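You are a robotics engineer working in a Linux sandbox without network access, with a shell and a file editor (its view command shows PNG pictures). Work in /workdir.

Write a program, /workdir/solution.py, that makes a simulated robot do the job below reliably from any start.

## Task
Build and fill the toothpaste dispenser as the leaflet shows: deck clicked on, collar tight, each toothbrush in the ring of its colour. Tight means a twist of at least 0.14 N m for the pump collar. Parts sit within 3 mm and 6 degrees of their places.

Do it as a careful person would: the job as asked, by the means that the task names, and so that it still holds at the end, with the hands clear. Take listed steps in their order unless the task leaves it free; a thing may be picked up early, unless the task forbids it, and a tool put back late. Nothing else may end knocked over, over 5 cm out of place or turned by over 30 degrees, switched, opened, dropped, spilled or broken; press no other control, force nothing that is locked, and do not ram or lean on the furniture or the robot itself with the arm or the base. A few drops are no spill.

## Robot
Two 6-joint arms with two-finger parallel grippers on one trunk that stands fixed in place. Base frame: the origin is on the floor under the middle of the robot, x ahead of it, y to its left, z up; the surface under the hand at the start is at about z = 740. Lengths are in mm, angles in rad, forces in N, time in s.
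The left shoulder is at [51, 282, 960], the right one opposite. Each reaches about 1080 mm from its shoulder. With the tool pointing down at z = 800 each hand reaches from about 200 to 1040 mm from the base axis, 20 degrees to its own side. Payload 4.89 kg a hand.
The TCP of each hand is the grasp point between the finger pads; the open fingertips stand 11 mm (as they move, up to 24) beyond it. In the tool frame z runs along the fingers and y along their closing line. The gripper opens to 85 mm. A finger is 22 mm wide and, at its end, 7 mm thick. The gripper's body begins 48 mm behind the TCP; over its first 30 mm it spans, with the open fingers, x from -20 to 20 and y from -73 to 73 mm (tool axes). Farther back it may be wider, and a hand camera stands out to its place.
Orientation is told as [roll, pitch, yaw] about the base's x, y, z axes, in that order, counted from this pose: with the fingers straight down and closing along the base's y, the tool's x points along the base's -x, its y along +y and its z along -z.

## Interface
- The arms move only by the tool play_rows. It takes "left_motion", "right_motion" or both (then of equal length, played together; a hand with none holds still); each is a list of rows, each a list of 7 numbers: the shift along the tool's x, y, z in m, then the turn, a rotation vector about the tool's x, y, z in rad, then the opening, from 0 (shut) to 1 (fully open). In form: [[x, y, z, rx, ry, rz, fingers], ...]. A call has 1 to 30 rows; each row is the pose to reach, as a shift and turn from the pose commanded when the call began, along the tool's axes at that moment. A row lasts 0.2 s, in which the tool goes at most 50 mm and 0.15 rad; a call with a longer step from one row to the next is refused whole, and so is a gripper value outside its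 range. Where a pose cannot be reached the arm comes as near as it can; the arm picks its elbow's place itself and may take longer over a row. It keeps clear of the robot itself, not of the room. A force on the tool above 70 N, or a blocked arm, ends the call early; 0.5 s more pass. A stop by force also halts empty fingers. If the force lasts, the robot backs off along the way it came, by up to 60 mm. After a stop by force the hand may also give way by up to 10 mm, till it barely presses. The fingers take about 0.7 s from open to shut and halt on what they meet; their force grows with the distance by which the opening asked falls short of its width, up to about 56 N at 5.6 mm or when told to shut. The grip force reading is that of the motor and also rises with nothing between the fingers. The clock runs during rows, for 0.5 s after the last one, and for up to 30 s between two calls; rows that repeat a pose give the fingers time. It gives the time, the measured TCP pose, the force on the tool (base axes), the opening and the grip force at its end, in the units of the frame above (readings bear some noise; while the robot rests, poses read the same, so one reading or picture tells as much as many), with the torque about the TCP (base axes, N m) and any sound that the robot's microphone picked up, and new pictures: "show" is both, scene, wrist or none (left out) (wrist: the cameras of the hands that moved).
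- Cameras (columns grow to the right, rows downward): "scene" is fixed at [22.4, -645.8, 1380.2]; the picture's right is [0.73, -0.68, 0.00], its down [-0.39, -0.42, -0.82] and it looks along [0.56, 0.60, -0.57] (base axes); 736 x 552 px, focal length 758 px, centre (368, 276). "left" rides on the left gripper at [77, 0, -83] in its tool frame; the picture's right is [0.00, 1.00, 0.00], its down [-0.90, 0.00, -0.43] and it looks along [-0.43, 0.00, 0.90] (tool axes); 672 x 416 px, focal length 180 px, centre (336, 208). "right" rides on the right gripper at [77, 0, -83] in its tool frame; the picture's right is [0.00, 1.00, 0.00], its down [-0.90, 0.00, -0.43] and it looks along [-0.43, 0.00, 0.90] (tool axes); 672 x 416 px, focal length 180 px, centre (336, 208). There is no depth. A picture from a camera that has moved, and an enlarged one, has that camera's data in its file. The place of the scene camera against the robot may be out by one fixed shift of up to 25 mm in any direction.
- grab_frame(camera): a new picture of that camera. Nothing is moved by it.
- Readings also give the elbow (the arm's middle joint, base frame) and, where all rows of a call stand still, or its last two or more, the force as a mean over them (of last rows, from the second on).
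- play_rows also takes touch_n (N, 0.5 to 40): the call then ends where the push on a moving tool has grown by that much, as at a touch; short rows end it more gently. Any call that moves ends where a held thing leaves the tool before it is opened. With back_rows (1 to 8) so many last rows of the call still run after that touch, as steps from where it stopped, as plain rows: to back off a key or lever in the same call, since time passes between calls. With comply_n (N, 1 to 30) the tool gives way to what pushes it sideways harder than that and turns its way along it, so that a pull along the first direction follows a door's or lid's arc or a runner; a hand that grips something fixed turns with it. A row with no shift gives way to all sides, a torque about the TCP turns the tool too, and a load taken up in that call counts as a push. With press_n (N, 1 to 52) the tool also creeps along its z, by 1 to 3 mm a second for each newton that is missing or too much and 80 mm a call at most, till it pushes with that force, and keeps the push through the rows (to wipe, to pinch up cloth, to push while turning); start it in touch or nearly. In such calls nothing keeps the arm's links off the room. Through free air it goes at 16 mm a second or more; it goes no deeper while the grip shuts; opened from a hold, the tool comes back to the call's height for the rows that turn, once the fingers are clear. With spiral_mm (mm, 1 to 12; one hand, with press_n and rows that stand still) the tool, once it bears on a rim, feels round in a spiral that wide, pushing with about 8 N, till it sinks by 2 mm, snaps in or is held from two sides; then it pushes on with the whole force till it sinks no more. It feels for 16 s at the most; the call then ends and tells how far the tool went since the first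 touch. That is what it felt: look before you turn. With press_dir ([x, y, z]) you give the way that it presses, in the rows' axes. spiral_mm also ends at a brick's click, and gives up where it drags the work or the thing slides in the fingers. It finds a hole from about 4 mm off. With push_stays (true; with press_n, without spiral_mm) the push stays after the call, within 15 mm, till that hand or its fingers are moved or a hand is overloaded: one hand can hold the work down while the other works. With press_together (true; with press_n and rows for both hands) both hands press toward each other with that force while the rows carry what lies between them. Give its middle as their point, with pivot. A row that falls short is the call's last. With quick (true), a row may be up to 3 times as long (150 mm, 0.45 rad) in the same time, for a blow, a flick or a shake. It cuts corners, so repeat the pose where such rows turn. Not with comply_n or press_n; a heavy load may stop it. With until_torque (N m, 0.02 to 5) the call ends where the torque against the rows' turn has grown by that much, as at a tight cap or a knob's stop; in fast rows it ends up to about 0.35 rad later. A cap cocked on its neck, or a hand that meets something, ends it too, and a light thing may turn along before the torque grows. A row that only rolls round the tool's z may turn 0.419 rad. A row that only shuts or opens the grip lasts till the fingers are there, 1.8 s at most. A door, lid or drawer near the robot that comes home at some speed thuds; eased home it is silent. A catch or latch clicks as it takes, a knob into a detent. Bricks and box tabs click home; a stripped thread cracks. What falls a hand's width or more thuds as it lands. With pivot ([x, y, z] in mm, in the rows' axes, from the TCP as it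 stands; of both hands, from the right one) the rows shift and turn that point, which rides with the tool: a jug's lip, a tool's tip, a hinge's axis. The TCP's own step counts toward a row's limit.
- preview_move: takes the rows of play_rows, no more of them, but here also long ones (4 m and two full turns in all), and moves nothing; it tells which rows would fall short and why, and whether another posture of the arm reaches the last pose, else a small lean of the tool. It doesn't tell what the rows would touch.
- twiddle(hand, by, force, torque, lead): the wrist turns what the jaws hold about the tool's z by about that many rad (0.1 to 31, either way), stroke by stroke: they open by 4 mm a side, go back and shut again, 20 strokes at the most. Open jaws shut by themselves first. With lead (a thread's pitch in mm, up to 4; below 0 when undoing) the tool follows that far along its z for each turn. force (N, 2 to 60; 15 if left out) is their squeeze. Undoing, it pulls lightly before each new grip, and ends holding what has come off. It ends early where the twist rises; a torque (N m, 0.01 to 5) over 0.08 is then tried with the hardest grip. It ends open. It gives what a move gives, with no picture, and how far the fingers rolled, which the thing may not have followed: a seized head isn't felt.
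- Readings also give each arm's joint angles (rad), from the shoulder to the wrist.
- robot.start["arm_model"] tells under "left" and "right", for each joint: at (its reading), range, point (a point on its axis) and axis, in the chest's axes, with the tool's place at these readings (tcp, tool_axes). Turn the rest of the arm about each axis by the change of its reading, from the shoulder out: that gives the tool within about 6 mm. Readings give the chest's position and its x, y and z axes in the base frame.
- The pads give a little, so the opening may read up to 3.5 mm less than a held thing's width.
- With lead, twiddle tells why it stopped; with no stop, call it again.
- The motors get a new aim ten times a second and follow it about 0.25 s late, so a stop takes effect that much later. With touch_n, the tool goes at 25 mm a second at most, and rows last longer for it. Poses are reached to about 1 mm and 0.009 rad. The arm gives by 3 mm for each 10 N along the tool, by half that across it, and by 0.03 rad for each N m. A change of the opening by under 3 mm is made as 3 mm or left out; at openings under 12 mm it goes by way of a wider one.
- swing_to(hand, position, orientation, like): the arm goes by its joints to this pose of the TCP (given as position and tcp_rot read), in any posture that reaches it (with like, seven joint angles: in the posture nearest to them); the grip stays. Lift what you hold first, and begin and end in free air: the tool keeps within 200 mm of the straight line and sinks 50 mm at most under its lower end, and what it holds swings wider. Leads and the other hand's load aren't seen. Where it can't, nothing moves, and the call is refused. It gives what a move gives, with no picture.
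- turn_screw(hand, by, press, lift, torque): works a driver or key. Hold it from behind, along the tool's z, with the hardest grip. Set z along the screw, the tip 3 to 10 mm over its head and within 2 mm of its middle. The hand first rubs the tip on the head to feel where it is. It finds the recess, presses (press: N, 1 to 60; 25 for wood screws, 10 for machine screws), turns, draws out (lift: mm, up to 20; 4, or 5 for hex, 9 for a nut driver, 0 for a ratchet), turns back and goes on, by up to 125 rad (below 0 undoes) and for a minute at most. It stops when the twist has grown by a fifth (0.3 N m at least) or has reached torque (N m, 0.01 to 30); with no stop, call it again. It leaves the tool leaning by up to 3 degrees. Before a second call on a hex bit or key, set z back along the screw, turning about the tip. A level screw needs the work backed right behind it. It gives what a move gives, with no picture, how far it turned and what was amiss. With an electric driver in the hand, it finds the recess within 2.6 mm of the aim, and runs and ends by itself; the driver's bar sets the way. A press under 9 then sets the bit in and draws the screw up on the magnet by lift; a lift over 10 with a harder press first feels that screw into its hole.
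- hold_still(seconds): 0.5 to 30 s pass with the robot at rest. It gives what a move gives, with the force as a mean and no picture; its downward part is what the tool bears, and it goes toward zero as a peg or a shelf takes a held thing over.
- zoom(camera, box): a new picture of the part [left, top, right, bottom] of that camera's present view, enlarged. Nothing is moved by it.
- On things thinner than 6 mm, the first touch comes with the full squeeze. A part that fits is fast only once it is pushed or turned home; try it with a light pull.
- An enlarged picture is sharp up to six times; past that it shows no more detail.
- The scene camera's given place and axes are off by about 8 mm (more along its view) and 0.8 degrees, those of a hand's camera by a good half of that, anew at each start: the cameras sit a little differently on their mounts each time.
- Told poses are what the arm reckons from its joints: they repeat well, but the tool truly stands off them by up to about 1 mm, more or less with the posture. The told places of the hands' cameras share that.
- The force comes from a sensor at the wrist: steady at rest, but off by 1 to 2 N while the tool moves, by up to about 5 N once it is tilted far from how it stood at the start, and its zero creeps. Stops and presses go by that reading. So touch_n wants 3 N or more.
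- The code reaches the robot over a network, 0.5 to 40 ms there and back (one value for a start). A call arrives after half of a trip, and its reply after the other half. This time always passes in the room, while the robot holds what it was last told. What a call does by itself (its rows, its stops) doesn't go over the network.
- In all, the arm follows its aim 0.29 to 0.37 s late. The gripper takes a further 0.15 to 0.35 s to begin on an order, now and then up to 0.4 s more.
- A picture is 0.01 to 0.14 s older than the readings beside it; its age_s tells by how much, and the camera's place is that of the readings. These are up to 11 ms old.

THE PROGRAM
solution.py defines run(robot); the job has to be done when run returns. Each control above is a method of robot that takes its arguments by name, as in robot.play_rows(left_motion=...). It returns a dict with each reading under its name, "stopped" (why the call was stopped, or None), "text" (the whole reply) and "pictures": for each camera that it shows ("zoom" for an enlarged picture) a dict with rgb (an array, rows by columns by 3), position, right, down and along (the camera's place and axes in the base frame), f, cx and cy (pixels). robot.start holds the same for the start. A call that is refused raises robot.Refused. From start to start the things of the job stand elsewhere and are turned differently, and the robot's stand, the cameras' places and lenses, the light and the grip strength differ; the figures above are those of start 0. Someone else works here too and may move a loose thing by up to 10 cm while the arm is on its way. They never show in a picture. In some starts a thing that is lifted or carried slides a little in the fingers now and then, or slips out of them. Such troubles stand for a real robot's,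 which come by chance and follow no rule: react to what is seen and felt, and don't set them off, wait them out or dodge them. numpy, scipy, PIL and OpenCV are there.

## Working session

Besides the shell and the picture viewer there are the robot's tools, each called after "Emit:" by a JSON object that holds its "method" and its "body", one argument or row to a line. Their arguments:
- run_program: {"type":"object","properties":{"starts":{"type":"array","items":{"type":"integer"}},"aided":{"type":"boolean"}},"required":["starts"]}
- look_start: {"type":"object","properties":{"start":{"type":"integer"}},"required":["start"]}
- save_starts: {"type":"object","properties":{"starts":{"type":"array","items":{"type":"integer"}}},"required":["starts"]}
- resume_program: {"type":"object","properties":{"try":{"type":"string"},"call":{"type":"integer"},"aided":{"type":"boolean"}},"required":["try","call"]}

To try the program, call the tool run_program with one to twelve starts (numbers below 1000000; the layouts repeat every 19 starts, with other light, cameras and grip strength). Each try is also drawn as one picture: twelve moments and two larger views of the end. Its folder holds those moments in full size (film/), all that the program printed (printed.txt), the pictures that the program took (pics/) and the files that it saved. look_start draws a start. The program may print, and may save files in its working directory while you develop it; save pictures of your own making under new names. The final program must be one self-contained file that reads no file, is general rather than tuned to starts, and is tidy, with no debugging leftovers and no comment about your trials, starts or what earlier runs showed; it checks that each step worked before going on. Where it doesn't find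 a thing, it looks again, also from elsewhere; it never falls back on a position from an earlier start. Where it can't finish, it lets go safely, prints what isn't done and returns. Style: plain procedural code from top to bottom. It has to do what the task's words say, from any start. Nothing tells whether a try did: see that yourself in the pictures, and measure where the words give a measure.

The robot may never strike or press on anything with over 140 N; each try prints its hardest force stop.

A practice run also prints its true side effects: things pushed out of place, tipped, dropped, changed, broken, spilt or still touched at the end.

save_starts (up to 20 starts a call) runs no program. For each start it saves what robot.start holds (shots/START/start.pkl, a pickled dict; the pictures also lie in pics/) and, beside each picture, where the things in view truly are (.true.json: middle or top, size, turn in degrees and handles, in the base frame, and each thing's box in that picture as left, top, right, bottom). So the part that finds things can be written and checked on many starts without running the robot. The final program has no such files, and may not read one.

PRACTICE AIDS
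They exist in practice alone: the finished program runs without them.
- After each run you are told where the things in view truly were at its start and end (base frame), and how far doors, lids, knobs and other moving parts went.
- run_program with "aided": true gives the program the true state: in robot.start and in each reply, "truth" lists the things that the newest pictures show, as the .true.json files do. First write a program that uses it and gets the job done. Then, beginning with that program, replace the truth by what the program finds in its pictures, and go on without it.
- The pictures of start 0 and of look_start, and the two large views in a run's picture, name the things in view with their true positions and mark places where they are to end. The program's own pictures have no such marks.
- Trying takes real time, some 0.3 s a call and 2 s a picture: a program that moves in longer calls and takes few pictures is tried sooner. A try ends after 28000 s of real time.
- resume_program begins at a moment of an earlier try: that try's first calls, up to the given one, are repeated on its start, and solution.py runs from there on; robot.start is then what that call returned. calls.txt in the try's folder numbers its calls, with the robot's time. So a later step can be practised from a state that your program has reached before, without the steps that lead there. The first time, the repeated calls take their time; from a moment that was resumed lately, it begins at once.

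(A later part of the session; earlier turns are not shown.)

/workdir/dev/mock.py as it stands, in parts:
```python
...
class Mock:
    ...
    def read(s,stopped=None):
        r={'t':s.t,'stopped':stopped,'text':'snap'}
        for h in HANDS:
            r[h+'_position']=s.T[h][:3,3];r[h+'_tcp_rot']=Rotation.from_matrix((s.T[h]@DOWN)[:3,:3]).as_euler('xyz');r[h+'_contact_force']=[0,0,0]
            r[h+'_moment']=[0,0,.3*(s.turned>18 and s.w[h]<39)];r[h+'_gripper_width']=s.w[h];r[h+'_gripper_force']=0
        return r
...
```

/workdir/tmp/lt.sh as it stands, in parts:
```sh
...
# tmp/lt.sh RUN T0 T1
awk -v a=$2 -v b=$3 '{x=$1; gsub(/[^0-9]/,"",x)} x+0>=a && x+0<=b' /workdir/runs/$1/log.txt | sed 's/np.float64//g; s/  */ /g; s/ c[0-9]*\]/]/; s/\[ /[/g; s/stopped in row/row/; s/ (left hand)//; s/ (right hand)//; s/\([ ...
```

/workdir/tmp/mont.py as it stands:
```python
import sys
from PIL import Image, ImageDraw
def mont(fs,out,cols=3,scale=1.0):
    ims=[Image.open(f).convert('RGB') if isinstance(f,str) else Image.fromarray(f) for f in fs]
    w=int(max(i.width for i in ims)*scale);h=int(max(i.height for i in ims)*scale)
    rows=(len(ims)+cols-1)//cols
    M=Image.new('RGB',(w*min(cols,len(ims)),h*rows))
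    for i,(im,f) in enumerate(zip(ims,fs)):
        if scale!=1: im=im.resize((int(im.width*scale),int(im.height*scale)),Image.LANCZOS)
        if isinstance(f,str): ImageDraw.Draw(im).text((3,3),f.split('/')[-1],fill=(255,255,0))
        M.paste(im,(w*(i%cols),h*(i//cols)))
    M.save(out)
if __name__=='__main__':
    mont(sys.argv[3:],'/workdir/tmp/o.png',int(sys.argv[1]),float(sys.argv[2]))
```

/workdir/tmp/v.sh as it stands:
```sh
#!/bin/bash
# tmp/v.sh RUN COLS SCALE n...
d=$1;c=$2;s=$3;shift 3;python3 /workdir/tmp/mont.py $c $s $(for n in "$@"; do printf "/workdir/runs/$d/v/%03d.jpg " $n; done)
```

Emit:
{"method": "run_program", "body": {
  "starts": [81,104,114,71,66,62,72,6,60,127],
  "aided": true
}}

```text
start 81: the program ran to its end; ended at 300 s after 144 calls; force stops 0; side effects: none; picture: runs/033_start81/film.png
truly, at the start (base frame, mm): dispenser case middle [593.0, 14.0, 771.0], turned -86.0 degrees; brush rest middle [750.0, 310.0, 767.0], turned -81.0 degrees; paste pump middle [620.0, 283.0, 781.0], turned 77.0 degrees; push paddle middle [452.0, 372.0, 772.0], turned -94.0 degrees; floss drawer middle [469.0, 259.0, 755.0], turned -141.0 degrees; mint toothpaste middle [707.0, 111.0, 753.0], turned -179.0 degrees; red toothbrush middle [691.0, -351.0, 837.0], turned -61.0 degrees; yellow toothbrush middle [647.0, -273.0, 837.0], turned -61.0 degrees; green toothbrush middle [713.0, -391.0, 837.0], turned -61.0 degrees; blue toothbrush middle [669.0, -312.0, 837.0], turned -61.0 degrees; small beaker middle [546.0, -195.0, 779.0], turned 30.0 degrees; small beaker middle [414.0, -111.0, 779.0], turned 104.0 degrees; soap holder middle [493.0, -296.0, 748.0], turned -1.0 degrees; amber soap middle [430.0, -362.0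, 752.0], turned 7.0 degrees; top deck middle [430.0, 65.0, 756.0], turned -88.0 degrees; pump collar middle [639.0, 429.0, 748.0], turned -162.0 degrees
truly, at the end (base frame, mm): dispenser case middle [594.0, 14.0, 771.0], turned -86.0 degrees; brush rest middle [750.0, 310.0, 767.0], turned -81.0 degrees; paste pump middle [620.0, 283.0, 781.0], turned 77.0 degrees; push paddle middle [452.0, 372.0, 772.0], turned -94.0 degrees; floss drawer middle [558.0, -48.0, 759.0], turned -86.0 degrees; mint toothpaste middle [707.0, 111.0, 753.0], turned -179.0 degrees; red toothbrush middle [691.0, -351.0, 837.0], turned -61.0 degrees; yellow toothbrush middle [647.0, -273.0, 837.0], turned -61.0 degrees; green toothbrush middle [713.0, -391.0, 837.0], turned -61.0 degrees; blue toothbrush middle [669.0, -312.0, 837.0], turned -61.0 degrees; small beaker middle [546.0, -195.0, 779.0], turned 30.0 degrees; small beaker middle [414.0, -111.0, 779.0], turned 104.0 degrees; soap holder middle [493.0, -296.0, 748.0], turned -1.0 degrees; amber soap middle [430.0, -362.0, 752.0], turned 7.0 degrees; top deck middle [525.0, 555.0, 756.0], turned 0.0 degrees; pump collar middle [639.0, 429.0, 748.0], turned -162.0 degrees
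The dispenser is built and filled.

start 104: the program ran to its end; ended at 262 s after 120 calls; force stops 0; side effects: none; picture: runs/033_start104/film.png
truly, at the start (base frame, mm): dispenser case middle [773.0, -212.0, 771.0], turned 79.0 degrees; brush rest middle [898.0, -21.0, 767.0], turned 85.0 degrees; paste pump middle [906.0, 262.0, 781.0], turned 28.0 degrees; push paddle middle [566.0, 259.0, 772.0], turned -107.0 degrees; floss drawer middle [703.0, 103.0, 755.0], turned -58.0 degrees; mint toothpaste middle [873.0, 111.0, 753.0], turned 96.0 degrees; red toothbrush middle [872.0, -489.0, 837.0], turned -86.0 degrees; yellow toothbrush middle [866.0, -399.0, 837.0], turned -86.0 degrees; green toothbrush middle [875.0, -534.0, 837.0], turned -86.0 degrees; blue toothbrush middle [869.0, -444.0, 837.0], turned -86.0 degrees; small beaker middle [802.0, -615.0, 779.0], turned 150.0 degrees; small beaker middle [712.0, -503.0, 779.0], turned 12.0 degrees; soap holder middle [571.0, -468.0, 748.0], turned -34.0 degrees; amber soap middle [676.0, -573.0, 752.0], turned 176.0 degrees; top deck middle [601.0, -192.0, 756.0], turned -90.0 degrees; pump collar middle [668.0, -23.0, 748.0], turned -97.0 degrees
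truly, at the end (base frame, mm): dispenser case middle [768.0, -212.0, 771.0], turned 79.0 degrees; brush rest middle [898.0, -21.0, 767.0], turned 85.0 degrees; paste pump middle [906.0, 262.0, 781.0], turned 28.0 degrees; push paddle middle [566.0, 259.0, 772.0], turned -107.0 degrees; floss drawer middle [818.0, -161.0, 759.0], turned 79.0 degrees; mint toothpaste middle [873.0, 111.0, 753.0], turned 96.0 degrees; red toothbrush middle [872.0, -489.0, 837.0], turned -86.0 degrees; yellow toothbrush middle [866.0, -399.0, 837.0], turned -86.0 degrees; green toothbrush middle [875.0, -534.0, 837.0], turned -86.0 degrees; blue toothbrush middle [869.0, -444.0, 837.0], turned -86.0 degrees; small beaker middle [802.0, -615.0, 779.0], turned 150.0 degrees; small beaker middle [712.0, -503.0, 779.0], turned 12.0 degrees; soap holder middle [571.0, -468.0, 748.0], turned -34.0 degrees; amber soap middle [676.0, -573.0, 752.0], turned 176.0 degrees; top deck middle [601.0, -192.0, 756.0], turned -90.0 degrees; pump collar middle [668.0, -23.0, 748.0], turned -97.0 degrees
The dispenser is built and filled.

start 114: the program ran to its end; ended at 257 s after 128 calls; force stops 0; side effects: none; picture: runs/033_start114/film.png
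truly, at the start (base frame, mm): dispenser case middle [566.0, 4.0, 771.0], turned 87.0 degrees; brush rest middle [395.0, 214.0, 767.0], turned -14.0 degrees; paste pump middle [513.0, 179.0, 781.0], turned -18.0 degrees; push paddle middle [437.0, 380.0, 772.0], turned -57.0 degrees; floss drawer middle [537.0, 261.0, 755.0], turned 65.0 degrees; mint toothpaste middle [682.0, 188.0, 753.0], turned -7.0 degrees; red toothbrush middle [611.0, -359.0, 837.0], turned -116.0 degrees; yellow toothbrush middle [650.0, -278.0, 837.0], turned -116.0 degrees; green toothbrush middle [591.0, -400.0, 837.0], turned -116.0 degrees; blue toothbrush middle [630.0, -319.0, 837.0], turned -116.0 degrees; small beaker middle [392.0, -206.0, 779.0], turned 122.0 degrees; small beaker middle [377.0, -291.0, 779.0], turned 1.0 degrees; soap holder middle [467.0, -319.0, 748.0], turned 86.0 degrees; amber soap middle [509.0, -231.0, 752.0], turned 131.0 degrees; top deck middle [395.0, -3.0, 756.0], turned -88.0 degrees; pump collar middle [756.0, 320.0, 748.0], turned -63.0 degrees
truly, at the end (base frame, mm): dispenser case middle [561.0, 5.0, 771.0], turned 88.0 degrees; brush rest middle [395.0, 214.0, 767.0], turned -14.0 degrees; paste pump middle [513.0, 179.0, 781.0], turned -18.0 degrees; push paddle middle [437.0, 380.0, 772.0], turned -57.0 degrees; floss drawer middle [602.0, 64.0, 759.0], turned 88.0 degrees; mint toothpaste middle [682.0, 188.0, 753.0], turned -7.0 degrees; red toothbrush middle [611.0, -359.0, 837.0], turned -116.0 degrees; yellow toothbrush middle [650.0, -278.0, 837.0], turned -116.0 degrees; green toothbrush middle [591.0, -400.0, 837.0], turned -116.0 degrees; blue toothbrush middle [630.0, -319.0, 837.0], turned -116.0 degrees; small beaker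 middle [392.0, -206.0, 779.0], turned 122.0 degrees; small beaker middle [377.0, -291.0, 779.0], turned 1.0 degrees; soap holder middle [467.0, -319.0, 748.0], turned 86.0 degrees; amber soap middle [509.0, -231.0, 752.0], turned 131.0 degrees; top deck middle [395.0, -3.0, 756.0], turned -88.0 degrees; pump collar middle [756.0, 320.0, 748.0], turned -63.0 degrees
The dispenser is built and filled.

start 71: the program ran to its end; ended at 361 s after 161 calls; force stops 0; side effects: none; picture: runs/033_start71/film.png
truly, at the start (base frame, mm): dispenser case middle [665.0, -69.0, 771.0], turned 93.0 degrees; brush rest middle [712.0, 227.0, 767.0], turned -95.0 degrees; paste pump middle [805.0, 117.0, 781.0], turned 36.0 degrees; push paddle middle [528.0, 203.0, 772.0], turned -87.0 degrees; floss drawer middle [496.0, 41.0, 755.0], turned -6.0 degrees; mint toothpaste middle [648.0, 132.0, 753.0], turned -65.0 degrees; red toothbrush middle [749.0, -334.0, 837.0], turned -71.0 degrees; yellow toothbrush middle [719.0, -249.0, 837.0], turned -71.0 degrees; green toothbrush middle [764.0, -377.0, 837.0], turned -71.0 degrees; blue toothbrush middle [734.0, -292.0, 837.0], turned -71.0 degrees; small beaker middle [528.0, -325.0, 779.0], turned -73.0 degrees; small beaker middle [492.0, -495.0, 779.0], turned -81.0 degrees; soap holder middle [605.0, -427.0, 748.0], turned -140.0 degrees; amber soap middle [645.0, -577.0, 752.0], turned 132.0 degrees; top deck middle [503.0, -144.0, 756.0], turned -94.0 degrees; pump collar middle [455.0, 195.0, 748.0], turned 117.0 degrees
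truly, at the end (base frame, mm): dispenser case middle [654.0, -70.0, 771.0], turned 93.0 degrees; brush rest middle [712.0, 227.0, 767.0], turned -95.0 degrees; paste pump middle [805.0, 117.0, 781.0], turned 36.0 degrees; push paddle middle [528.0, 203.0, 772.0], turned -87.0 degrees; floss drawer middle [690.0, -8.0, 759.0], turned 93.0 degrees; mint toothpaste middle [648.0, 132.0, 753.0], turned -65.0 degrees; red toothbrush middle [749.0, -334.0, 837.0], turned -71.0 degrees; yellow toothbrush middle [719.0, -249.0, 837.0], turned -71.0 degrees; green toothbrush middle [764.0, -377.0, 837.0], turned -71.0 degrees; blue toothbrush middle [734.0, -292.0, 837.0], turned -71.0 degrees; small beaker middle [528.0, -325.0, 779.0], turned -73.0 degrees; small beaker middle [492.0, -495.0, 779.0], turned -81.0 degrees; soap holder middle [605.0, -427.0, 748.0], turned -140.0 degrees; amber soap middle [645.0, -577.0, 752.0], turned 132.0 degrees; top deck middle [503.0, -144.0, 756.0], turned -94.0 degrees; pump collar middle [455.0, 195.0, 748.0], turned 117.0 degrees
The dispenser is built and filled.

start 66: the program ran to its end; ended at 303 s after 156 calls; force stops 0; side effects: none; picture: runs/033_start66/film.png
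truly, at the start (base frame, mm): dispenser case middle [773.0, -212.0, 771.0], turned 79.0 degrees; brush rest middle [898.0, -21.0, 767.0], turned 85.0 degrees; paste pump middle [906.0, 262.0, 781.0], turned 28.0 degrees; push paddle middle [566.0, 259.0, 772.0], turned -107.0 degrees; floss drawer middle [703.0, 103.0, 755.0], turned -58.0 degrees; mint toothpaste middle [872.0, 111.0, 753.0], turned 96.0 degrees; red toothbrush middle [872.0, -488.0, 837.0], turned -86.0 degrees; yellow toothbrush middle [866.0, -399.0, 837.0], turned -86.0 degrees; green toothbrush middle [875.0, -533.0, 837.0], turned -86.0 degrees; blue toothbrush middle [869.0, -444.0, 837.0], turned -86.0 degrees; small beaker middle [802.0, -614.0, 779.0], turned 150.0 degrees; small beaker middle [712.0, -503.0, 779.0], turned 12.0 degrees; soap holder middle [571.0, -468.0, 748.0], turned -34.0 degrees; amber soap middle [676.0, -573.0, 752.0], turned 176.0 degrees; top deck middle [601.0, -192.0, 756.0], turned -90.0 degrees; pump collar middle [668.0, -23.0, 748.0], turned -97.0 degrees
truly, at the end (base frame, mm): dispenser case middle [754.0, -210.0, 771.0], turned 83.0 degrees; brush rest middle [898.0, -21.0, 767.0], turned 85.0 degrees; paste pump middle [906.0, 262.0, 781.0], turned 28.0 degrees; push paddle middle [566.0, 259.0, 772.0], turned -107.0 degrees; floss drawer middle [800.0, -156.0, 759.0], turned 83.0 degrees; mint toothpaste middle [872.0, 111.0, 753.0], turned 96.0 degrees; red toothbrush middle [872.0, -488.0, 837.0], turned -86.0 degrees; yellow toothbrush middle [866.0, -399.0, 837.0], turned -86.0 degrees; green toothbrush middle [875.0, -533.0, 837.0], turned -86.0 degrees; blue toothbrush middle [869.0, -444.0, 837.0], turned -86.0 degrees; small beaker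 middle [802.0, -614.0, 779.0], turned 150.0 degrees; small beaker middle [712.0, -503.0, 779.0], turned 12.0 degrees; soap holder middle [571.0, -468.0, 748.0], turned -34.0 degrees; amber soap middle [676.0, -573.0, 752.0], turned 176.0 degrees; top deck middle [601.0, -192.0, 756.0], turned -90.0 degrees; pump collar middle [668.0, -23.0, 748.0], turned -97.0 degrees
The dispenser is built and filled.

start 62: the program ran to its end; ended at 295 s after 142 calls; force stops 0; side effects: none; picture: runs/033_start62/film.png
truly, at the start (base frame, mm): dispenser case middle [593.0, 14.0, 771.0], turned -86.0 degrees; brush rest middle [750.0, 310.0, 767.0], turned -81.0 degrees; paste pump middle [620.0, 282.0, 781.0], turned 77.0 degrees; push paddle middle [452.0, 372.0, 772.0], turned -94.0 degrees; floss drawer middle [469.0, 258.0, 755.0], turned -141.0 degrees; mint toothpaste middle [707.0, 111.0, 753.0], turned -179.0 degrees; red toothbrush middle [690.0, -352.0, 837.0], turned -61.0 degrees; yellow toothbrush middle [647.0, -273.0, 837.0], turned -61.0 degrees; green toothbrush middle [712.0, -391.0, 837.0], turned -61.0 degrees; blue toothbrush middle [669.0, -312.0, 837.0], turned -61.0 degrees; small beaker middle [546.0, -195.0, 779.0], turned 30.0 degrees; small beaker middle [414.0, -111.0, 779.0], turned 104.0 degrees; soap holder middle [493.0, -296.0, 748.0], turned -1.0 degrees; amber soap middle [430.0, -362.0, 752.0], turned 7.0 degrees; top deck middle [430.0, 65.0, 756.0], turned -88.0 degrees; pump collar middle [639.0, 429.0, 748.0], turned -162.0 degrees
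truly, at the end (base frame, mm): dispenser case middle [596.0, 15.0, 771.0], turned -85.0 degrees; brush rest middle [750.0, 310.0, 767.0], turned -81.0 degrees; paste pump middle [620.0, 282.0, 781.0], turned 77.0 degrees; push paddle middle [452.0, 372.0, 772.0], turned -94.0 degrees; floss drawer middle [561.0, -48.0, 759.0], turned -85.0 degrees; mint toothpaste middle [707.0, 111.0, 753.0], turned -179.0 degrees; red toothbrush middle [690.0, -352.0, 837.0], turned -61.0 degrees; yellow toothbrush middle [647.0, -273.0, 837.0], turned -61.0 degrees; green toothbrush middle [712.0, -391.0, 837.0], turned -61.0 degrees; blue toothbrush middle [669.0, -312.0, 837.0], turned -61.0 degrees; small beaker middle [546.0, -195.0, 779.0], turned 30.0 degrees; small beaker middle [414.0, -111.0, 779.0], turned 104.0 degrees; soap holder middle [493.0, -296.0, 748.0], turned -1.0 degrees; amber soap middle [430.0, -362.0, 752.0], turned 7.0 degrees; top deck middle [524.0, 559.0, 756.0], turned 0.0 degrees; pump collar middle [639.0, 429.0, 748.0], turned -162.0 degrees
The dispenser is built and filled.

start 72: the program ran to its end; ended at 445 s after 253 calls; force stops 0; side effects: none; picture: runs/033_start72/film.png
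truly, at the start (base frame, mm): dispenser case middle [746.0, -51.0, 771.0], turned -99.0 degrees; brush rest middle [890.0, 259.0, 767.0], turned 112.0 degrees; paste pump middle [527.0, 210.0, 781.0], turned 150.0 degrees; push paddle middle [588.0, 336.0, 772.0], turned -100.0 degrees; floss drawer middle [658.0, 138.0, 755.0], turned -98.0 degrees; mint toothpaste middle [761.0, 254.0, 753.0], turned 140.0 degrees; red toothbrush middle [712.0, -330.0, 837.0], turned -115.0 degrees; yellow toothbrush middle [751.0, -249.0, 837.0], turned -115.0 degrees; green toothbrush middle [693.0, -371.0, 837.0], turned -115.0 degrees; blue toothbrush middle [732.0, -290.0, 837.0], turned -115.0 degrees; small beaker middle [874.0, -392.0, 779.0], turned 75.0 degrees; small beaker middle [602.0, -475.0, 779.0], turned 100.0 degrees; soap holder middle [601.0, -330.0, 748.0], turned -39.0 degrees; amber soap middle [783.0, -459.0, 752.0], turned 171.0 degrees; top deck middle [565.0, -66.0, 756.0], turned -98.0 degrees; pump collar middle [757.0, 362.0, 748.0], turned 177.0 degrees
truly, at the end (base frame, mm): dispenser case middle [790.0, -53.0, 771.0], turned -90.0 degrees; brush rest middle [890.0, 259.0, 767.0], turned 112.0 degrees; paste pump middle [527.0, 210.0, 781.0], turned 150.0 degrees; push paddle middle [588.0, 336.0, 772.0], turned -100.0 degrees; floss drawer middle [750.0, -113.0, 759.0], turned -90.0 degrees; mint toothpaste middle [761.0, 254.0, 753.0], turned 140.0 degrees; red toothbrush middle [712.0, -330.0, 837.0], turned -115.0 degrees; yellow toothbrush middle [751.0, -249.0, 837.0], turned -115.0 degrees; green toothbrush middle [693.0, -371.0, 837.0], turned -115.0 degrees; blue toothbrush middle [732.0, -290.0, 837.0], turned -115.0 degrees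; small beaker middle [874.0, -392.0, 779.0], turned 75.0 degrees; small beaker middle [602.0, -475.0, 779.0], turned 100.0 degrees; soap holder middle [601.0, -330.0, 748.0], turned -39.0 degrees; amber soap middle [783.0, -459.0, 752.0], turned 171.0 degrees; top deck middle [779.0, -589.0, 756.0], turned 180.0 degrees; pump collar middle [757.0, 362.0, 748.0], turned 177.0 degrees
The dispenser is built and filled.

start 6: the program ran to its end; ended at 334 s after 150 calls; force stops 0; side effects: none; picture: runs/033_start6/film.png
truly, at the start (base frame, mm): dispenser case middle [742.0, -39.0, 771.0], turned -106.0 degrees; brush rest middle [857.0, 193.0, 767.0], turned 150.0 degrees; paste pump middle [687.0, 132.0, 781.0], turned 6.0 degrees; push paddle middle [637.0, 381.0, 772.0], turned -101.0 degrees; floss drawer middle [578.0, 148.0, 755.0], turned 4.0 degrees; mint toothpaste middle [546.0, 442.0, 753.0], turned 148.0 degrees; red toothbrush middle [802.0, -403.0, 837.0], turned -95.0 degrees; yellow toothbrush middle [809.0, -313.0, 837.0], turned -95.0 degrees; green toothbrush middle [798.0, -448.0, 837.0], turned -95.0 degrees; blue toothbrush middle [805.0, -358.0, 837.0], turned -95.0 degrees; small beaker middle [712.0, -250.0, 779.0], turned -169.0 degrees; small beaker middle [701.0, -402.0, 779.0], turned -158.0 degrees; soap holder middle [604.0, -314.0, 748.0], turned 52.0 degrees; amber soap middle [502.0, -309.0, 752.0], turned -106.0 degrees; top deck middle [547.0, -94.0, 756.0], turned -90.0 degrees; pump collar middle [742.0, 264.0, 748.0], turned -147.0 degrees
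truly, at the end (base frame, mm): dispenser case middle [742.0, -39.0, 771.0], turned -106.0 degrees; brush rest middle [857.0, 193.0, 767.0], turned 150.0 degrees; paste pump middle [687.0, 132.0, 781.0], turned 6.0 degrees; push paddle middle [637.0, 381.0, 772.0], turned -101.0 degrees; floss drawer middle [688.0, -86.0, 759.0], turned -106.0 degrees; mint toothpaste middle [546.0, 442.0, 753.0], turned 148.0 degrees; red toothbrush middle [802.0, -403.0, 837.0], turned -95.0 degrees; yellow toothbrush middle [809.0, -313.0, 837.0], turned -95.0 degrees; green toothbrush middle [798.0, -448.0, 837.0], turned -95.0 degrees; blue toothbrush middle [805.0, -358.0, 837.0], turned -95.0 degrees; small beaker middle [712.0, -250.0, 779.0], turned -169.0 degrees; small beaker middle [701.0, -402.0, 779.0], turned -158.0 degrees; soap holder middle [604.0, -314.0, 748.0], turned 52.0 degrees; amber soap middle [502.0, -309.0, 752.0], turned -106.0 degrees; top deck middle [629.0, -510.0, 756.0], turned 135.0 degrees; pump collar middle [742.0, 264.0, 748.0], turned -147.0 degrees
The dispenser is built and filled.

start 60: the program ran to its end; ended at 305 s after 139 calls; force stops 0; side effects: none; picture: runs/033_start60/film.png
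truly, at the start (base frame, mm): dispenser case middle [638.0, -153.0, 771.0], turned -103.0 degrees; brush rest middle [605.0, 46.0, 767.0], turned 21.0 degrees; paste pump middle [793.0, 148.0, 781.0], turned -79.0 degrees; push paddle middle [486.0, 281.0, 772.0], turned -112.0 degrees; floss drawer middle [448.0, 94.0, 755.0], turned -105.0 degrees; mint toothpaste middle [753.0, 237.0, 753.0], turned -126.0 degrees; red toothbrush middle [627.0, -488.0, 837.0], turned -88.0 degrees; yellow toothbrush middle [623.0, -398.0, 837.0], turned -88.0 degrees; green toothbrush middle [628.0, -533.0, 837.0], turned -88.0 degrees; blue toothbrush middle [625.0, -443.0, 837.0], turned -88.0 degrees; small beaker middle [424.0, -533.0, 779.0], turned 5.0 degrees; small beaker middle [528.0, -466.0, 779.0], turned 159.0 degrees; soap holder middle [426.0, -402.0, 748.0], turned 148.0 degrees; amber soap middle [490.0, -320.0, 752.0], turned -29.0 degrees; top deck middle [449.0, -107.0, 756.0], turned -88.0 degrees; pump collar middle [583.0, 117.0, 748.0], turned -90.0 degrees
truly, at the end (base frame, mm): dispenser case middle [638.0, -153.0, 771.0], turned -103.0 degrees; brush rest middle [605.0, 46.0, 767.0], turned 21.0 degrees; paste pump middle [793.0, 148.0, 781.0], turned -79.0 degrees; push paddle middle [486.0, 281.0, 772.0], turned -112.0 degrees; floss drawer middle [586.0, -202.0, 759.0], turned -103.0 degrees; mint toothpaste middle [753.0, 237.0, 753.0], turned -126.0 degrees; red toothbrush middle [627.0, -488.0, 837.0], turned -88.0 degrees; yellow toothbrush middle [623.0, -398.0, 837.0], turned -88.0 degrees; green toothbrush middle [628.0, -533.0, 837.0], turned -88.0 degrees; blue toothbrush middle [625.0, -443.0, 837.0], turned -88.0 degrees; small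 beaker middle [424.0, -533.0, 779.0], turned 5.0 degrees; small beaker middle [528.0, -466.0, 779.0], turned 159.0 degrees; soap holder middle [426.0, -402.0, 748.0], turned 148.0 degrees; amber soap middle [490.0, -320.0, 752.0], turned -29.0 degrees; top deck middle [826.0, -510.0, 756.0], turned -180.0 degrees; pump collar middle [583.0, 117.0, 748.0], turned -90.0 degrees
The dispenser is built and filled.

start 127: the program ran to its end; ended at 460 s after 225 calls; force stops 0; side effects: none; picture: runs/033_start127/film.png
truly, at the start (base frame, mm): dispenser case middle [762.0, -46.0, 771.0], turned 87.0 degrees; brush rest middle [564.0, 145.0, 767.0], turned 13.0 degrees; paste pump middle [787.0, 300.0, 781.0], turned 38.0 degrees; push paddle middle [597.0, 407.0, 772.0], turned -101.0 degrees; floss drawer middle [729.0, 209.0, 755.0], turned -73.0 degrees; mint toothpaste middle [574.0, 223.0, 753.0], turned -157.0 degrees; red toothbrush middle [806.0, -321.0, 837.0], turned -91.0 degrees; yellow toothbrush middle [809.0, -231.0, 837.0], turned -92.0 degrees; green toothbrush middle [805.0, -366.0, 837.0], turned -92.0 degrees; blue toothbrush middle [807.0, -276.0, 837.0], turned -91.0 degrees; small beaker middle [616.0, -225.0, 779.0], turned -74.0 degrees; small beaker middle [733.0, -315.0, 779.0], turned -75.0 degrees; soap holder middle [897.0, -365.0, 748.0], turned -117.0 degrees; amber soap middle [840.0, -476.0, 752.0], turned 97.0 degrees; top deck middle [591.0, -30.0, 756.0], turned -96.0 degrees; pump collar middle [802.0, 130.0, 748.0], turned -91.0 degrees
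truly, at the end (base frame, mm): dispenser case middle [726.0, -48.0, 771.0], turned 100.0 degrees; brush rest middle [564.0, 145.0, 767.0], turned 13.0 degrees; paste pump middle [787.0, 300.0, 781.0], turned 38.0 degrees; push paddle middle [597.0, 407.0, 772.0], turned -101.0 degrees; floss drawer middle [755.0, 18.0, 759.0], turned 100.0 degrees; mint toothpaste middle [572.0, 222.0, 753.0], turned -159.0 degrees; red toothbrush middle [806.0, -321.0, 837.0], turned -91.0 degrees; yellow toothbrush middle [809.0, -231.0, 837.0], turned -92.0 degrees; green toothbrush middle [805.0, -366.0, 837.0], turned -92.0 degrees; blue toothbrush middle [807.0, -276.0, 837.0], turned -91.0 degrees; small beaker middle [616.0, -225.0, 779.0], turned -74.0 degrees; small beaker middle [733.0, -315.0, 779.0], turned -75.0 degrees; soap holder middle [897.0, -365.0, 748.0], turned -117.0 degrees; amber soap middle [840.0, -476.0, 752.0], turned 97.0 degrees; top deck middle [625.0, -449.0, 756.0], turned 180.0 degrees; pump collar middle [802.0, 130.0, 748.0], turned -91.0 degrees
The dispenser is built and filled.
```

```bash
cd /workdir && for s in 127 66; do echo == $s; awk '/transfer drawer/{b=""} {b=b"\n"$0} END{print b}' runs/033_start$s/log.txt | sed 's/  */ /g; s/ c[0-9]*\]/]/; s/\[ /[/g; s/stopped in row/row/; s/ (left hand)//; s/ (right hand)//; s/\([0-9]\.[0-9][0-9]\)[0-9]*/\1/g' | cut -c1-110 | head -34; done
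```

```text
== 127

[373s] === transfer drawer left 1.3 36 [-0. -48. 31.63 180. 0. 90. ] case
[376s] fit#52 drawer [0.72 0.73] d [-0.12 0.33 0. ] [0. -0. -0.03]
[383s] fit#53 drawer [0.62 0.63] d [-0.09 0.2 0. ] [0. -0. 0.02]
[385s] gripped drawer 14.0 47.8 [1. -0.3 0.1]
[388s] fit#54 drawer [0.6 0.61] d [0.33 -0.02 -0.19] [-0.02 -0.12 0.15]
[394s] fit#55 case [0.48] d [0.98 0.58 0. ] [0. 0. 0.01]
[394s] fit#56 drawer [0.5 0.51] d [-0.1 -0.1 0.19] [0.01 0.14 -0.06]
[394s] insert drawer [-0. 0.] left 16.83 off [-2.12 -0.65 16.83]
[402s] fit#57 drawer [0.48 0.52] d [-0.18 -0.11 -0.28] [-0.01 -0.06 -0.04]
[402s] insert drawer [0. -0.] left -0.26 off [-0.16 -0.04 -0.26]
[405s] fit#58 drawer [0.52] d [-0.08 -0.15 0. ] [0. 0. -0.19]
[408s] fit#59 case [0.4] d [-0.15 -0.18 0. ] [0. 0. 0.05]
[408s] fit#60 drawer [0.47 0.56] d [0.04 -0.29 -0.82] [-0.13 0.4 0.02]
[408s] insert drawer [-0. 0.] left 70.15 off [69.3 10.89 -0.15]
[418s] fit#61 case [0.52] d [-1.73 0.1 0. ] [0. 0. 0.43]
[418s] insert drawer [0. -0.] left 60.98 off [60.26 9.33 -0.19]
[421s] fit#62 case [0.56] d [-1.94 -0.79 0. ] [0. 0. 0.45]
[421s] insert drawer [-0.6 0. ] left 36.44 off [36.01 5.6 -0.09]
[425s] fit#63 case [0.57] d [-1.78 -0.75 0. ] [0. 0. 0.36]
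[425s] insert drawer [0.44 -0.41] left 13.37 off [13.23 1.96 -0.34]
[428s] fit#64 case [0.58] d [-0.2 -0.52 0. ] [0. 0. -0.07]
[428s] insert drawer [-0.05 0.6 ] left 8.49 off [8.47 0.91 -0.34]
[433s] fit#65 case [0.61] d [0.04 -0.15 0. ] [0. 0. -0.02]
[443s] pushed left 0.0 -0.75
[447s] fit#66 case [0.59] d [-0.58 -0.11 0. ] [0. 0. 0.16]
[447s] fit#67 drawer [0.61 0.64] d [0.01 -0.6 -0.34] [0.22 -0.39 -0.02]
[447s] placed drawer 0.69 0.44
== 66

[120s] === transfer drawer right 5.1 42.8 [-0. -39.6 36.44 180. 0. 180. ] case
[163s] fit#26 drawer [0.6 0.61] d [1.44 -0.17 0. ] [0. 0. -0.04]
[171s] fit#27 drawer [0.53 0.53] d [-0.21 0.09 0. ] [0. 0. -0.01]
[174s] gripped drawer 20.9 56.2 [0.9 0.5 0.9]
[177s] fit#28 drawer [0.5 0.51] d [0.71 0.21 -0.12] [-0.31 -0.33 -0.17]
[186s] fit#29 case [0.52] d [-0.32 0.19 0. ] [0. 0. -0.21]
[186s] fit#30 drawer [0.39 0.56] d [1.5 -0.39 -0.02] [0.11 -0.06 -0.15]
[186s] insert drawer [-0. 0.] left 16.47 off [0.98 -0.38 16.47]
[196s] fit#31 drawer [0.53 0.53] d [-0.11 0.36 0.05] [-0.01 -0.06 0.01]
[196s] insert drawer [0. -0.] left 0.08 off [0.46 0.23 0.08]
[200s] fit#32 drawer [0.48] d [0.52 0.12 0. ] [0. 0. 0.15]
[204s] fit#33 case [0.48] d [-0.03 0.35 0. ] [0. 0. -0.02]
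[204s] fit#34 drawer [0.53 0.54] d [0.6 -0.01 0.03] [0.35 -0.12 -0.08]
[204s] insert drawer [-0. 0.] left 70.92 off [69.54 -13.9 -0.36]
[215s] fit#35 case [0.5] d [-5.18 -0.03 0. ] [0. 0. 0.77]
[215s] fit#36 drawer [0.52 0.52] d [0.23 -0.36 -0.14] [0.04 -0.17 -0.05]
[215s] insert drawer [0. -0.] left 65.06 off [63.79 -12.81 0.24]
[227s] fit#37 case [0.51] d [-4.98 0.71 0. ] [0. 0. 1.32]
[227s] fit#38 drawer [0.51 0.52] d [0.18 0.09 -0.18] [0.01 -0.15 -0.22]
[227s] insert drawer [-0.6 0. ] left 65.14 off [63.92 -12.72 0.55]
[238s] > row 7: touch
[238s] fit#39 case [0.5] d [-3.82 0.39 0. ] [0. 0. 0.93]
[238s] fit#40 drawer [0.52 0.53] d [0.18 0.05 0.21] [0. 0.19 0.15]
[238s] insert drawer [0.44 -0.41] left 66.48 off [65.45 -11.79 -0.7 ]
[250s] fit#41 case [0.5] d [-5.06 0.18 0. ] [0. 0. 1.25]
[250s] fit#42 drawer [0.5 0.5] d [-0.25 -0.14 -0.05] [-0.08 -0.01 -0.02]
[250s] insert drawer [-0.05 0.6 ] left 65.05 off [64.32 -9.84 0.43]
[262s] fit#43 case [0.51] d [0.14 0.03 0. ] [0. 0. -0.06]
[262s] insert drawer [-0.37 -0.48] left 58.01 off [57.5 -7.69 0.21]
[265s] fit#44 case [0.55] d [0.2 -0.37 0. ] [0. 0. 0.01]
[265s] insert drawer [0.59 0.1 ] left 43.7 off [43.31 -5.83 0.31]
[270s] fit#45 case [0.5] d [-0.13 -0.03 0. ] [0. 0. 0.01]
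[285s] pushed right 0.0 -1.26
```

```bash
cd /workdir && cat > tmp/dr.py <<'E'
import re,glob,sys,numpy as np
for d in sorted(glob.glob(f'/workdir/runs/{sys.argv[1]}*')):
    T=open(d+'/log.txt').read().split('checkpoint deck')[0]
    if '=== transfer drawer' not in T: continue
    L=T.split('=== transfer drawer')[-1].split('\n');o=[]
    for l in L:
        if m:=re.search(r'case \[[\d.]+\] d \[(.*?)\]',l): o.append(f"c{np.linalg.norm(np.array(m[1].split(),float)):.0f}")
        if m:=re.search(r'insert.*left ([-\d.]+) off \[(.*)\]',l): o.append(f"{float(m[1]):.0f}({float(m[2].split()[2]):.1f})")
        if 'touch' in l: o.append('T')
    print(d.split('_')[-1],T.count('slide case'),L[0].split()[0],L[0].split()[2],' '.join(o))
E
python3 tmp/dr.py 033; tmp/v.sh 033_start66 2 1 34 36 35 43
```

```text
start104 0 right 42.8 c1 17(16.7) -0(-0.2) c0 71(-0.5) c5 64(0.2) c0 59(-0.0) c0 44(0.4) c0 c0
start114 0 left 36 c1 15(14.9) -1(-0.6) c0 70(-0.4) c4 64(0.8) c1 60(-0.4) c0 34(0.1) c0 8(-0.5) c0 c0
start127 1 left 36 c1 17(16.8) -0(-0.3) c0 70(-0.1) c2 61(-0.2) c2 36(-0.1) c2 13(-0.3) c1 8(-0.3) c0 c1
start6 0 left 36 c1 17(17.4) -0(-0.3) c0 71(0.7) c0 58(-0.7) c0 32(-0.6) c0 9(-0.4) c0 c0
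start60 0 right 36 c0 16(16.2) T 0(0.1) c0 71(0.9) c0 59(-0.1) c0 33(-0.5) c0 8(-0.1) c0 c0
start62 0 left 36 c1 18(18.1) T -0(-0.4) c0 69(-0.2) c2 61(-0.2) c0 35(0.0) c0 31(-0.2) c0 c1
start66 0 right 42.8 c0 16(16.5) 0(0.1) c0 71(-0.4) c5 65(0.2) c5 65(0.6) T c4 66(-0.7) c5 65(0.4) c0 58(0.2) c0 44(0.3) c0 c0
start71 1 right 27 c2 16(16.3) -0(-0.4) c0 71(-0.3) c0 59(-0.1) c0 33(-0.0) c0 8(-0.2) c0 c0
start72 0 right 36 c0 13(13.1) T 0(0.1) c0 70(0.2) c3 62(0.1) T c2 66(-0.1) T c2 65(-0.6) c4 64(-0.2) c5 65(-0.2) T c1 65(-0.7) c1 59(0.7) T c2 c1 13(13.1) T 0(0.3) c0 71(-0.1) c5 65(0.6) c1 60(-0.5) c0 34(-0.3) c1 8(-0.0) c0 c1
start81 0 left 36 c1 14(13.9) T -0(-0.1) c0 70(-0.1) c1 59(-0.1) c1 34(-0.3) c0 30(-0.1) c0 c0
```

View /workdir/tmp/o.png

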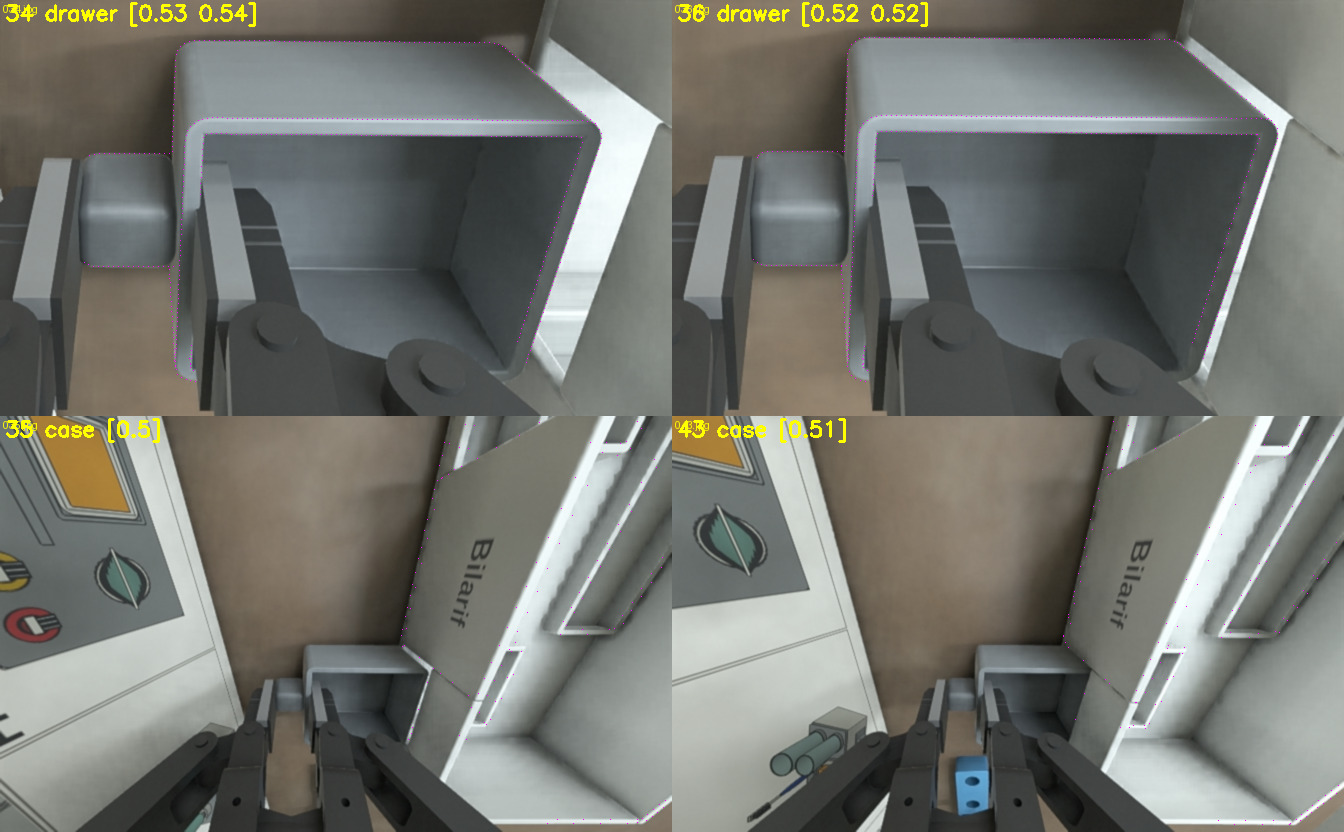

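```bash
cd /workdir && for s in 72; do echo == $s; awk '/transfer drawer/{b=""} {b=b"\n"$0} END{print b}' runs/033_start$s/log.txt | sed 's/  */ /g; s/ c[0-9]*\]/]/; s/\[ /[/g; s/stopped in row/row/; s/ (left hand)//; s/ (right hand)//; s/\([0-9]\.[0-9][0-9]\)[0-9]*/\1/g' | cut -c1-110 | sed -n 13,50p; done
```

```text
== 72
[249s] fit#39 drawer [0.37] d [-0.47 0.1 0. ] [0. 0. -0.04]
[253s] fit#40 case [0.42] d [0.07 -0.16 0. ] [0. 0. -0.01]
[253s] fit#41 drawer [0.33 0.39] d [0.23 -0.38 -0.55] [0.87 -0.33 0.49]
[253s] insert drawer [-0. 0.] left 70.43 off [-69.48 11.48 0.18]
[260s] fit#42 case [0.49] d [2.83 -0.26 0. ] [0. 0. 0.8]
[260s] fit#43 drawer [0.31 0.38] d [-0.38 -0.07 0.43] [0.31 -0.28 -0.14]
[260s] insert drawer [0. -0.] left 62.43 off [-61.62 10.13 0.07]
[270s] > row 4: touch
[270s] fit#44 case [0.48] d [1.9 -0.11 0. ] [0. 0. 0.57]
[270s] fit#45 drawer [0.37 0.36] d [0.47 -0.44 -0.14] [0.1 0.1 -0.12]
[270s] insert drawer [-0.6 0. ] left 65.5 off [-64.81 9.51 -0.09]
[275s] > row 5: touch
[275s] fit#46 case [0.45] d [1.76 0.25 0. ] [0. 0. 0.35]
[275s] fit#47 drawer [0.31 0.34] d [0.26 0.08 -0.02] [-0.03 0.02 -0.03]
[275s] insert drawer [0.44 -0.41] left 65.01 off [-64.41 8.79 -0.55]
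[286s] fit#48 case [0.44] d [4.03 0.03 0. ] [0. 0. 1.02]
[286s] fit#49 drawer [0.29 0.35] d [-0.83 0.37 0.16] [0.01 -0.11 -0. ]
[286s] insert drawer [-0.05 0.6 ] left 64.11 off [-63.62 7.96 -0.19]
[296s] fit#50 case [0.5] d [5.22 -1.17 0. ] [0. 0. 1.34]
[296s] fit#51 drawer [0.36 0.36] d [0.22 -0.33 -0.11] [0.05 0.09 -0.12]
[296s] insert drawer [-0.37 -0.48] left 64.85 off [-64.28 9.34 -0.16]
[306s] > row 5: touch
[306s] fit#52 case [0.49] d [1.04 0.34 0. ] [0. 0. 0.32]
[306s] fit#53 drawer [0.34 0.35] d [0.02 0.27 -0.15] [0.03 -0.02 0.05]
[306s] insert drawer [0.59 0.1 ] left 65.26 off [-64.99 5.88 -0.69]
[316s] fit#54 case [0.29] d [-0.74 0.27 0. ] [0. 0. 1.21]
[316s] insert drawer [-1.3 0. ] left 58.85 off [-58.64 5.2 0.65]
[319s] > row 8: touch
[319s] fit#55 case [0.16] d [1.34 -0.9 0. ] [0. 0. 1.44]
[330s] lag right [1.1 0.4 1.7]
[345s] identify case 0.52 [782.69 -53.61 740. 0. 0. -91.48]
[345s] fit#59 drawer [0.49 0.52] d [0.51 -1.17 0.12] [0.34 0.09 -0.13]
[364s] fit#60 case [0.45] d [0.47 -0.71 0. ] [0. 0. -0.]
[364s] fit#61 drawer [0.13 0.36] d [0.91 -1.42 -2. ] [-0.57 3.73 -0.14]
[364s] insert drawer [-0. 0.] left 13.07 off [0.04 -1.74 13.07]
[373s] > row 10: touch
[373s] fit#62 drawer [0.36 0.36] d [0.14 -0.53 -0.11] [-0.06 0.07 -0.03]
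[373s] insert drawer [0. -0.] left 0.31 off [-0.12 -0.05 0.31]
```

```bash
cd /workdir && tmp/v.sh 033_start72 2 1 41 43 42 54
```

```text
(no output)
```

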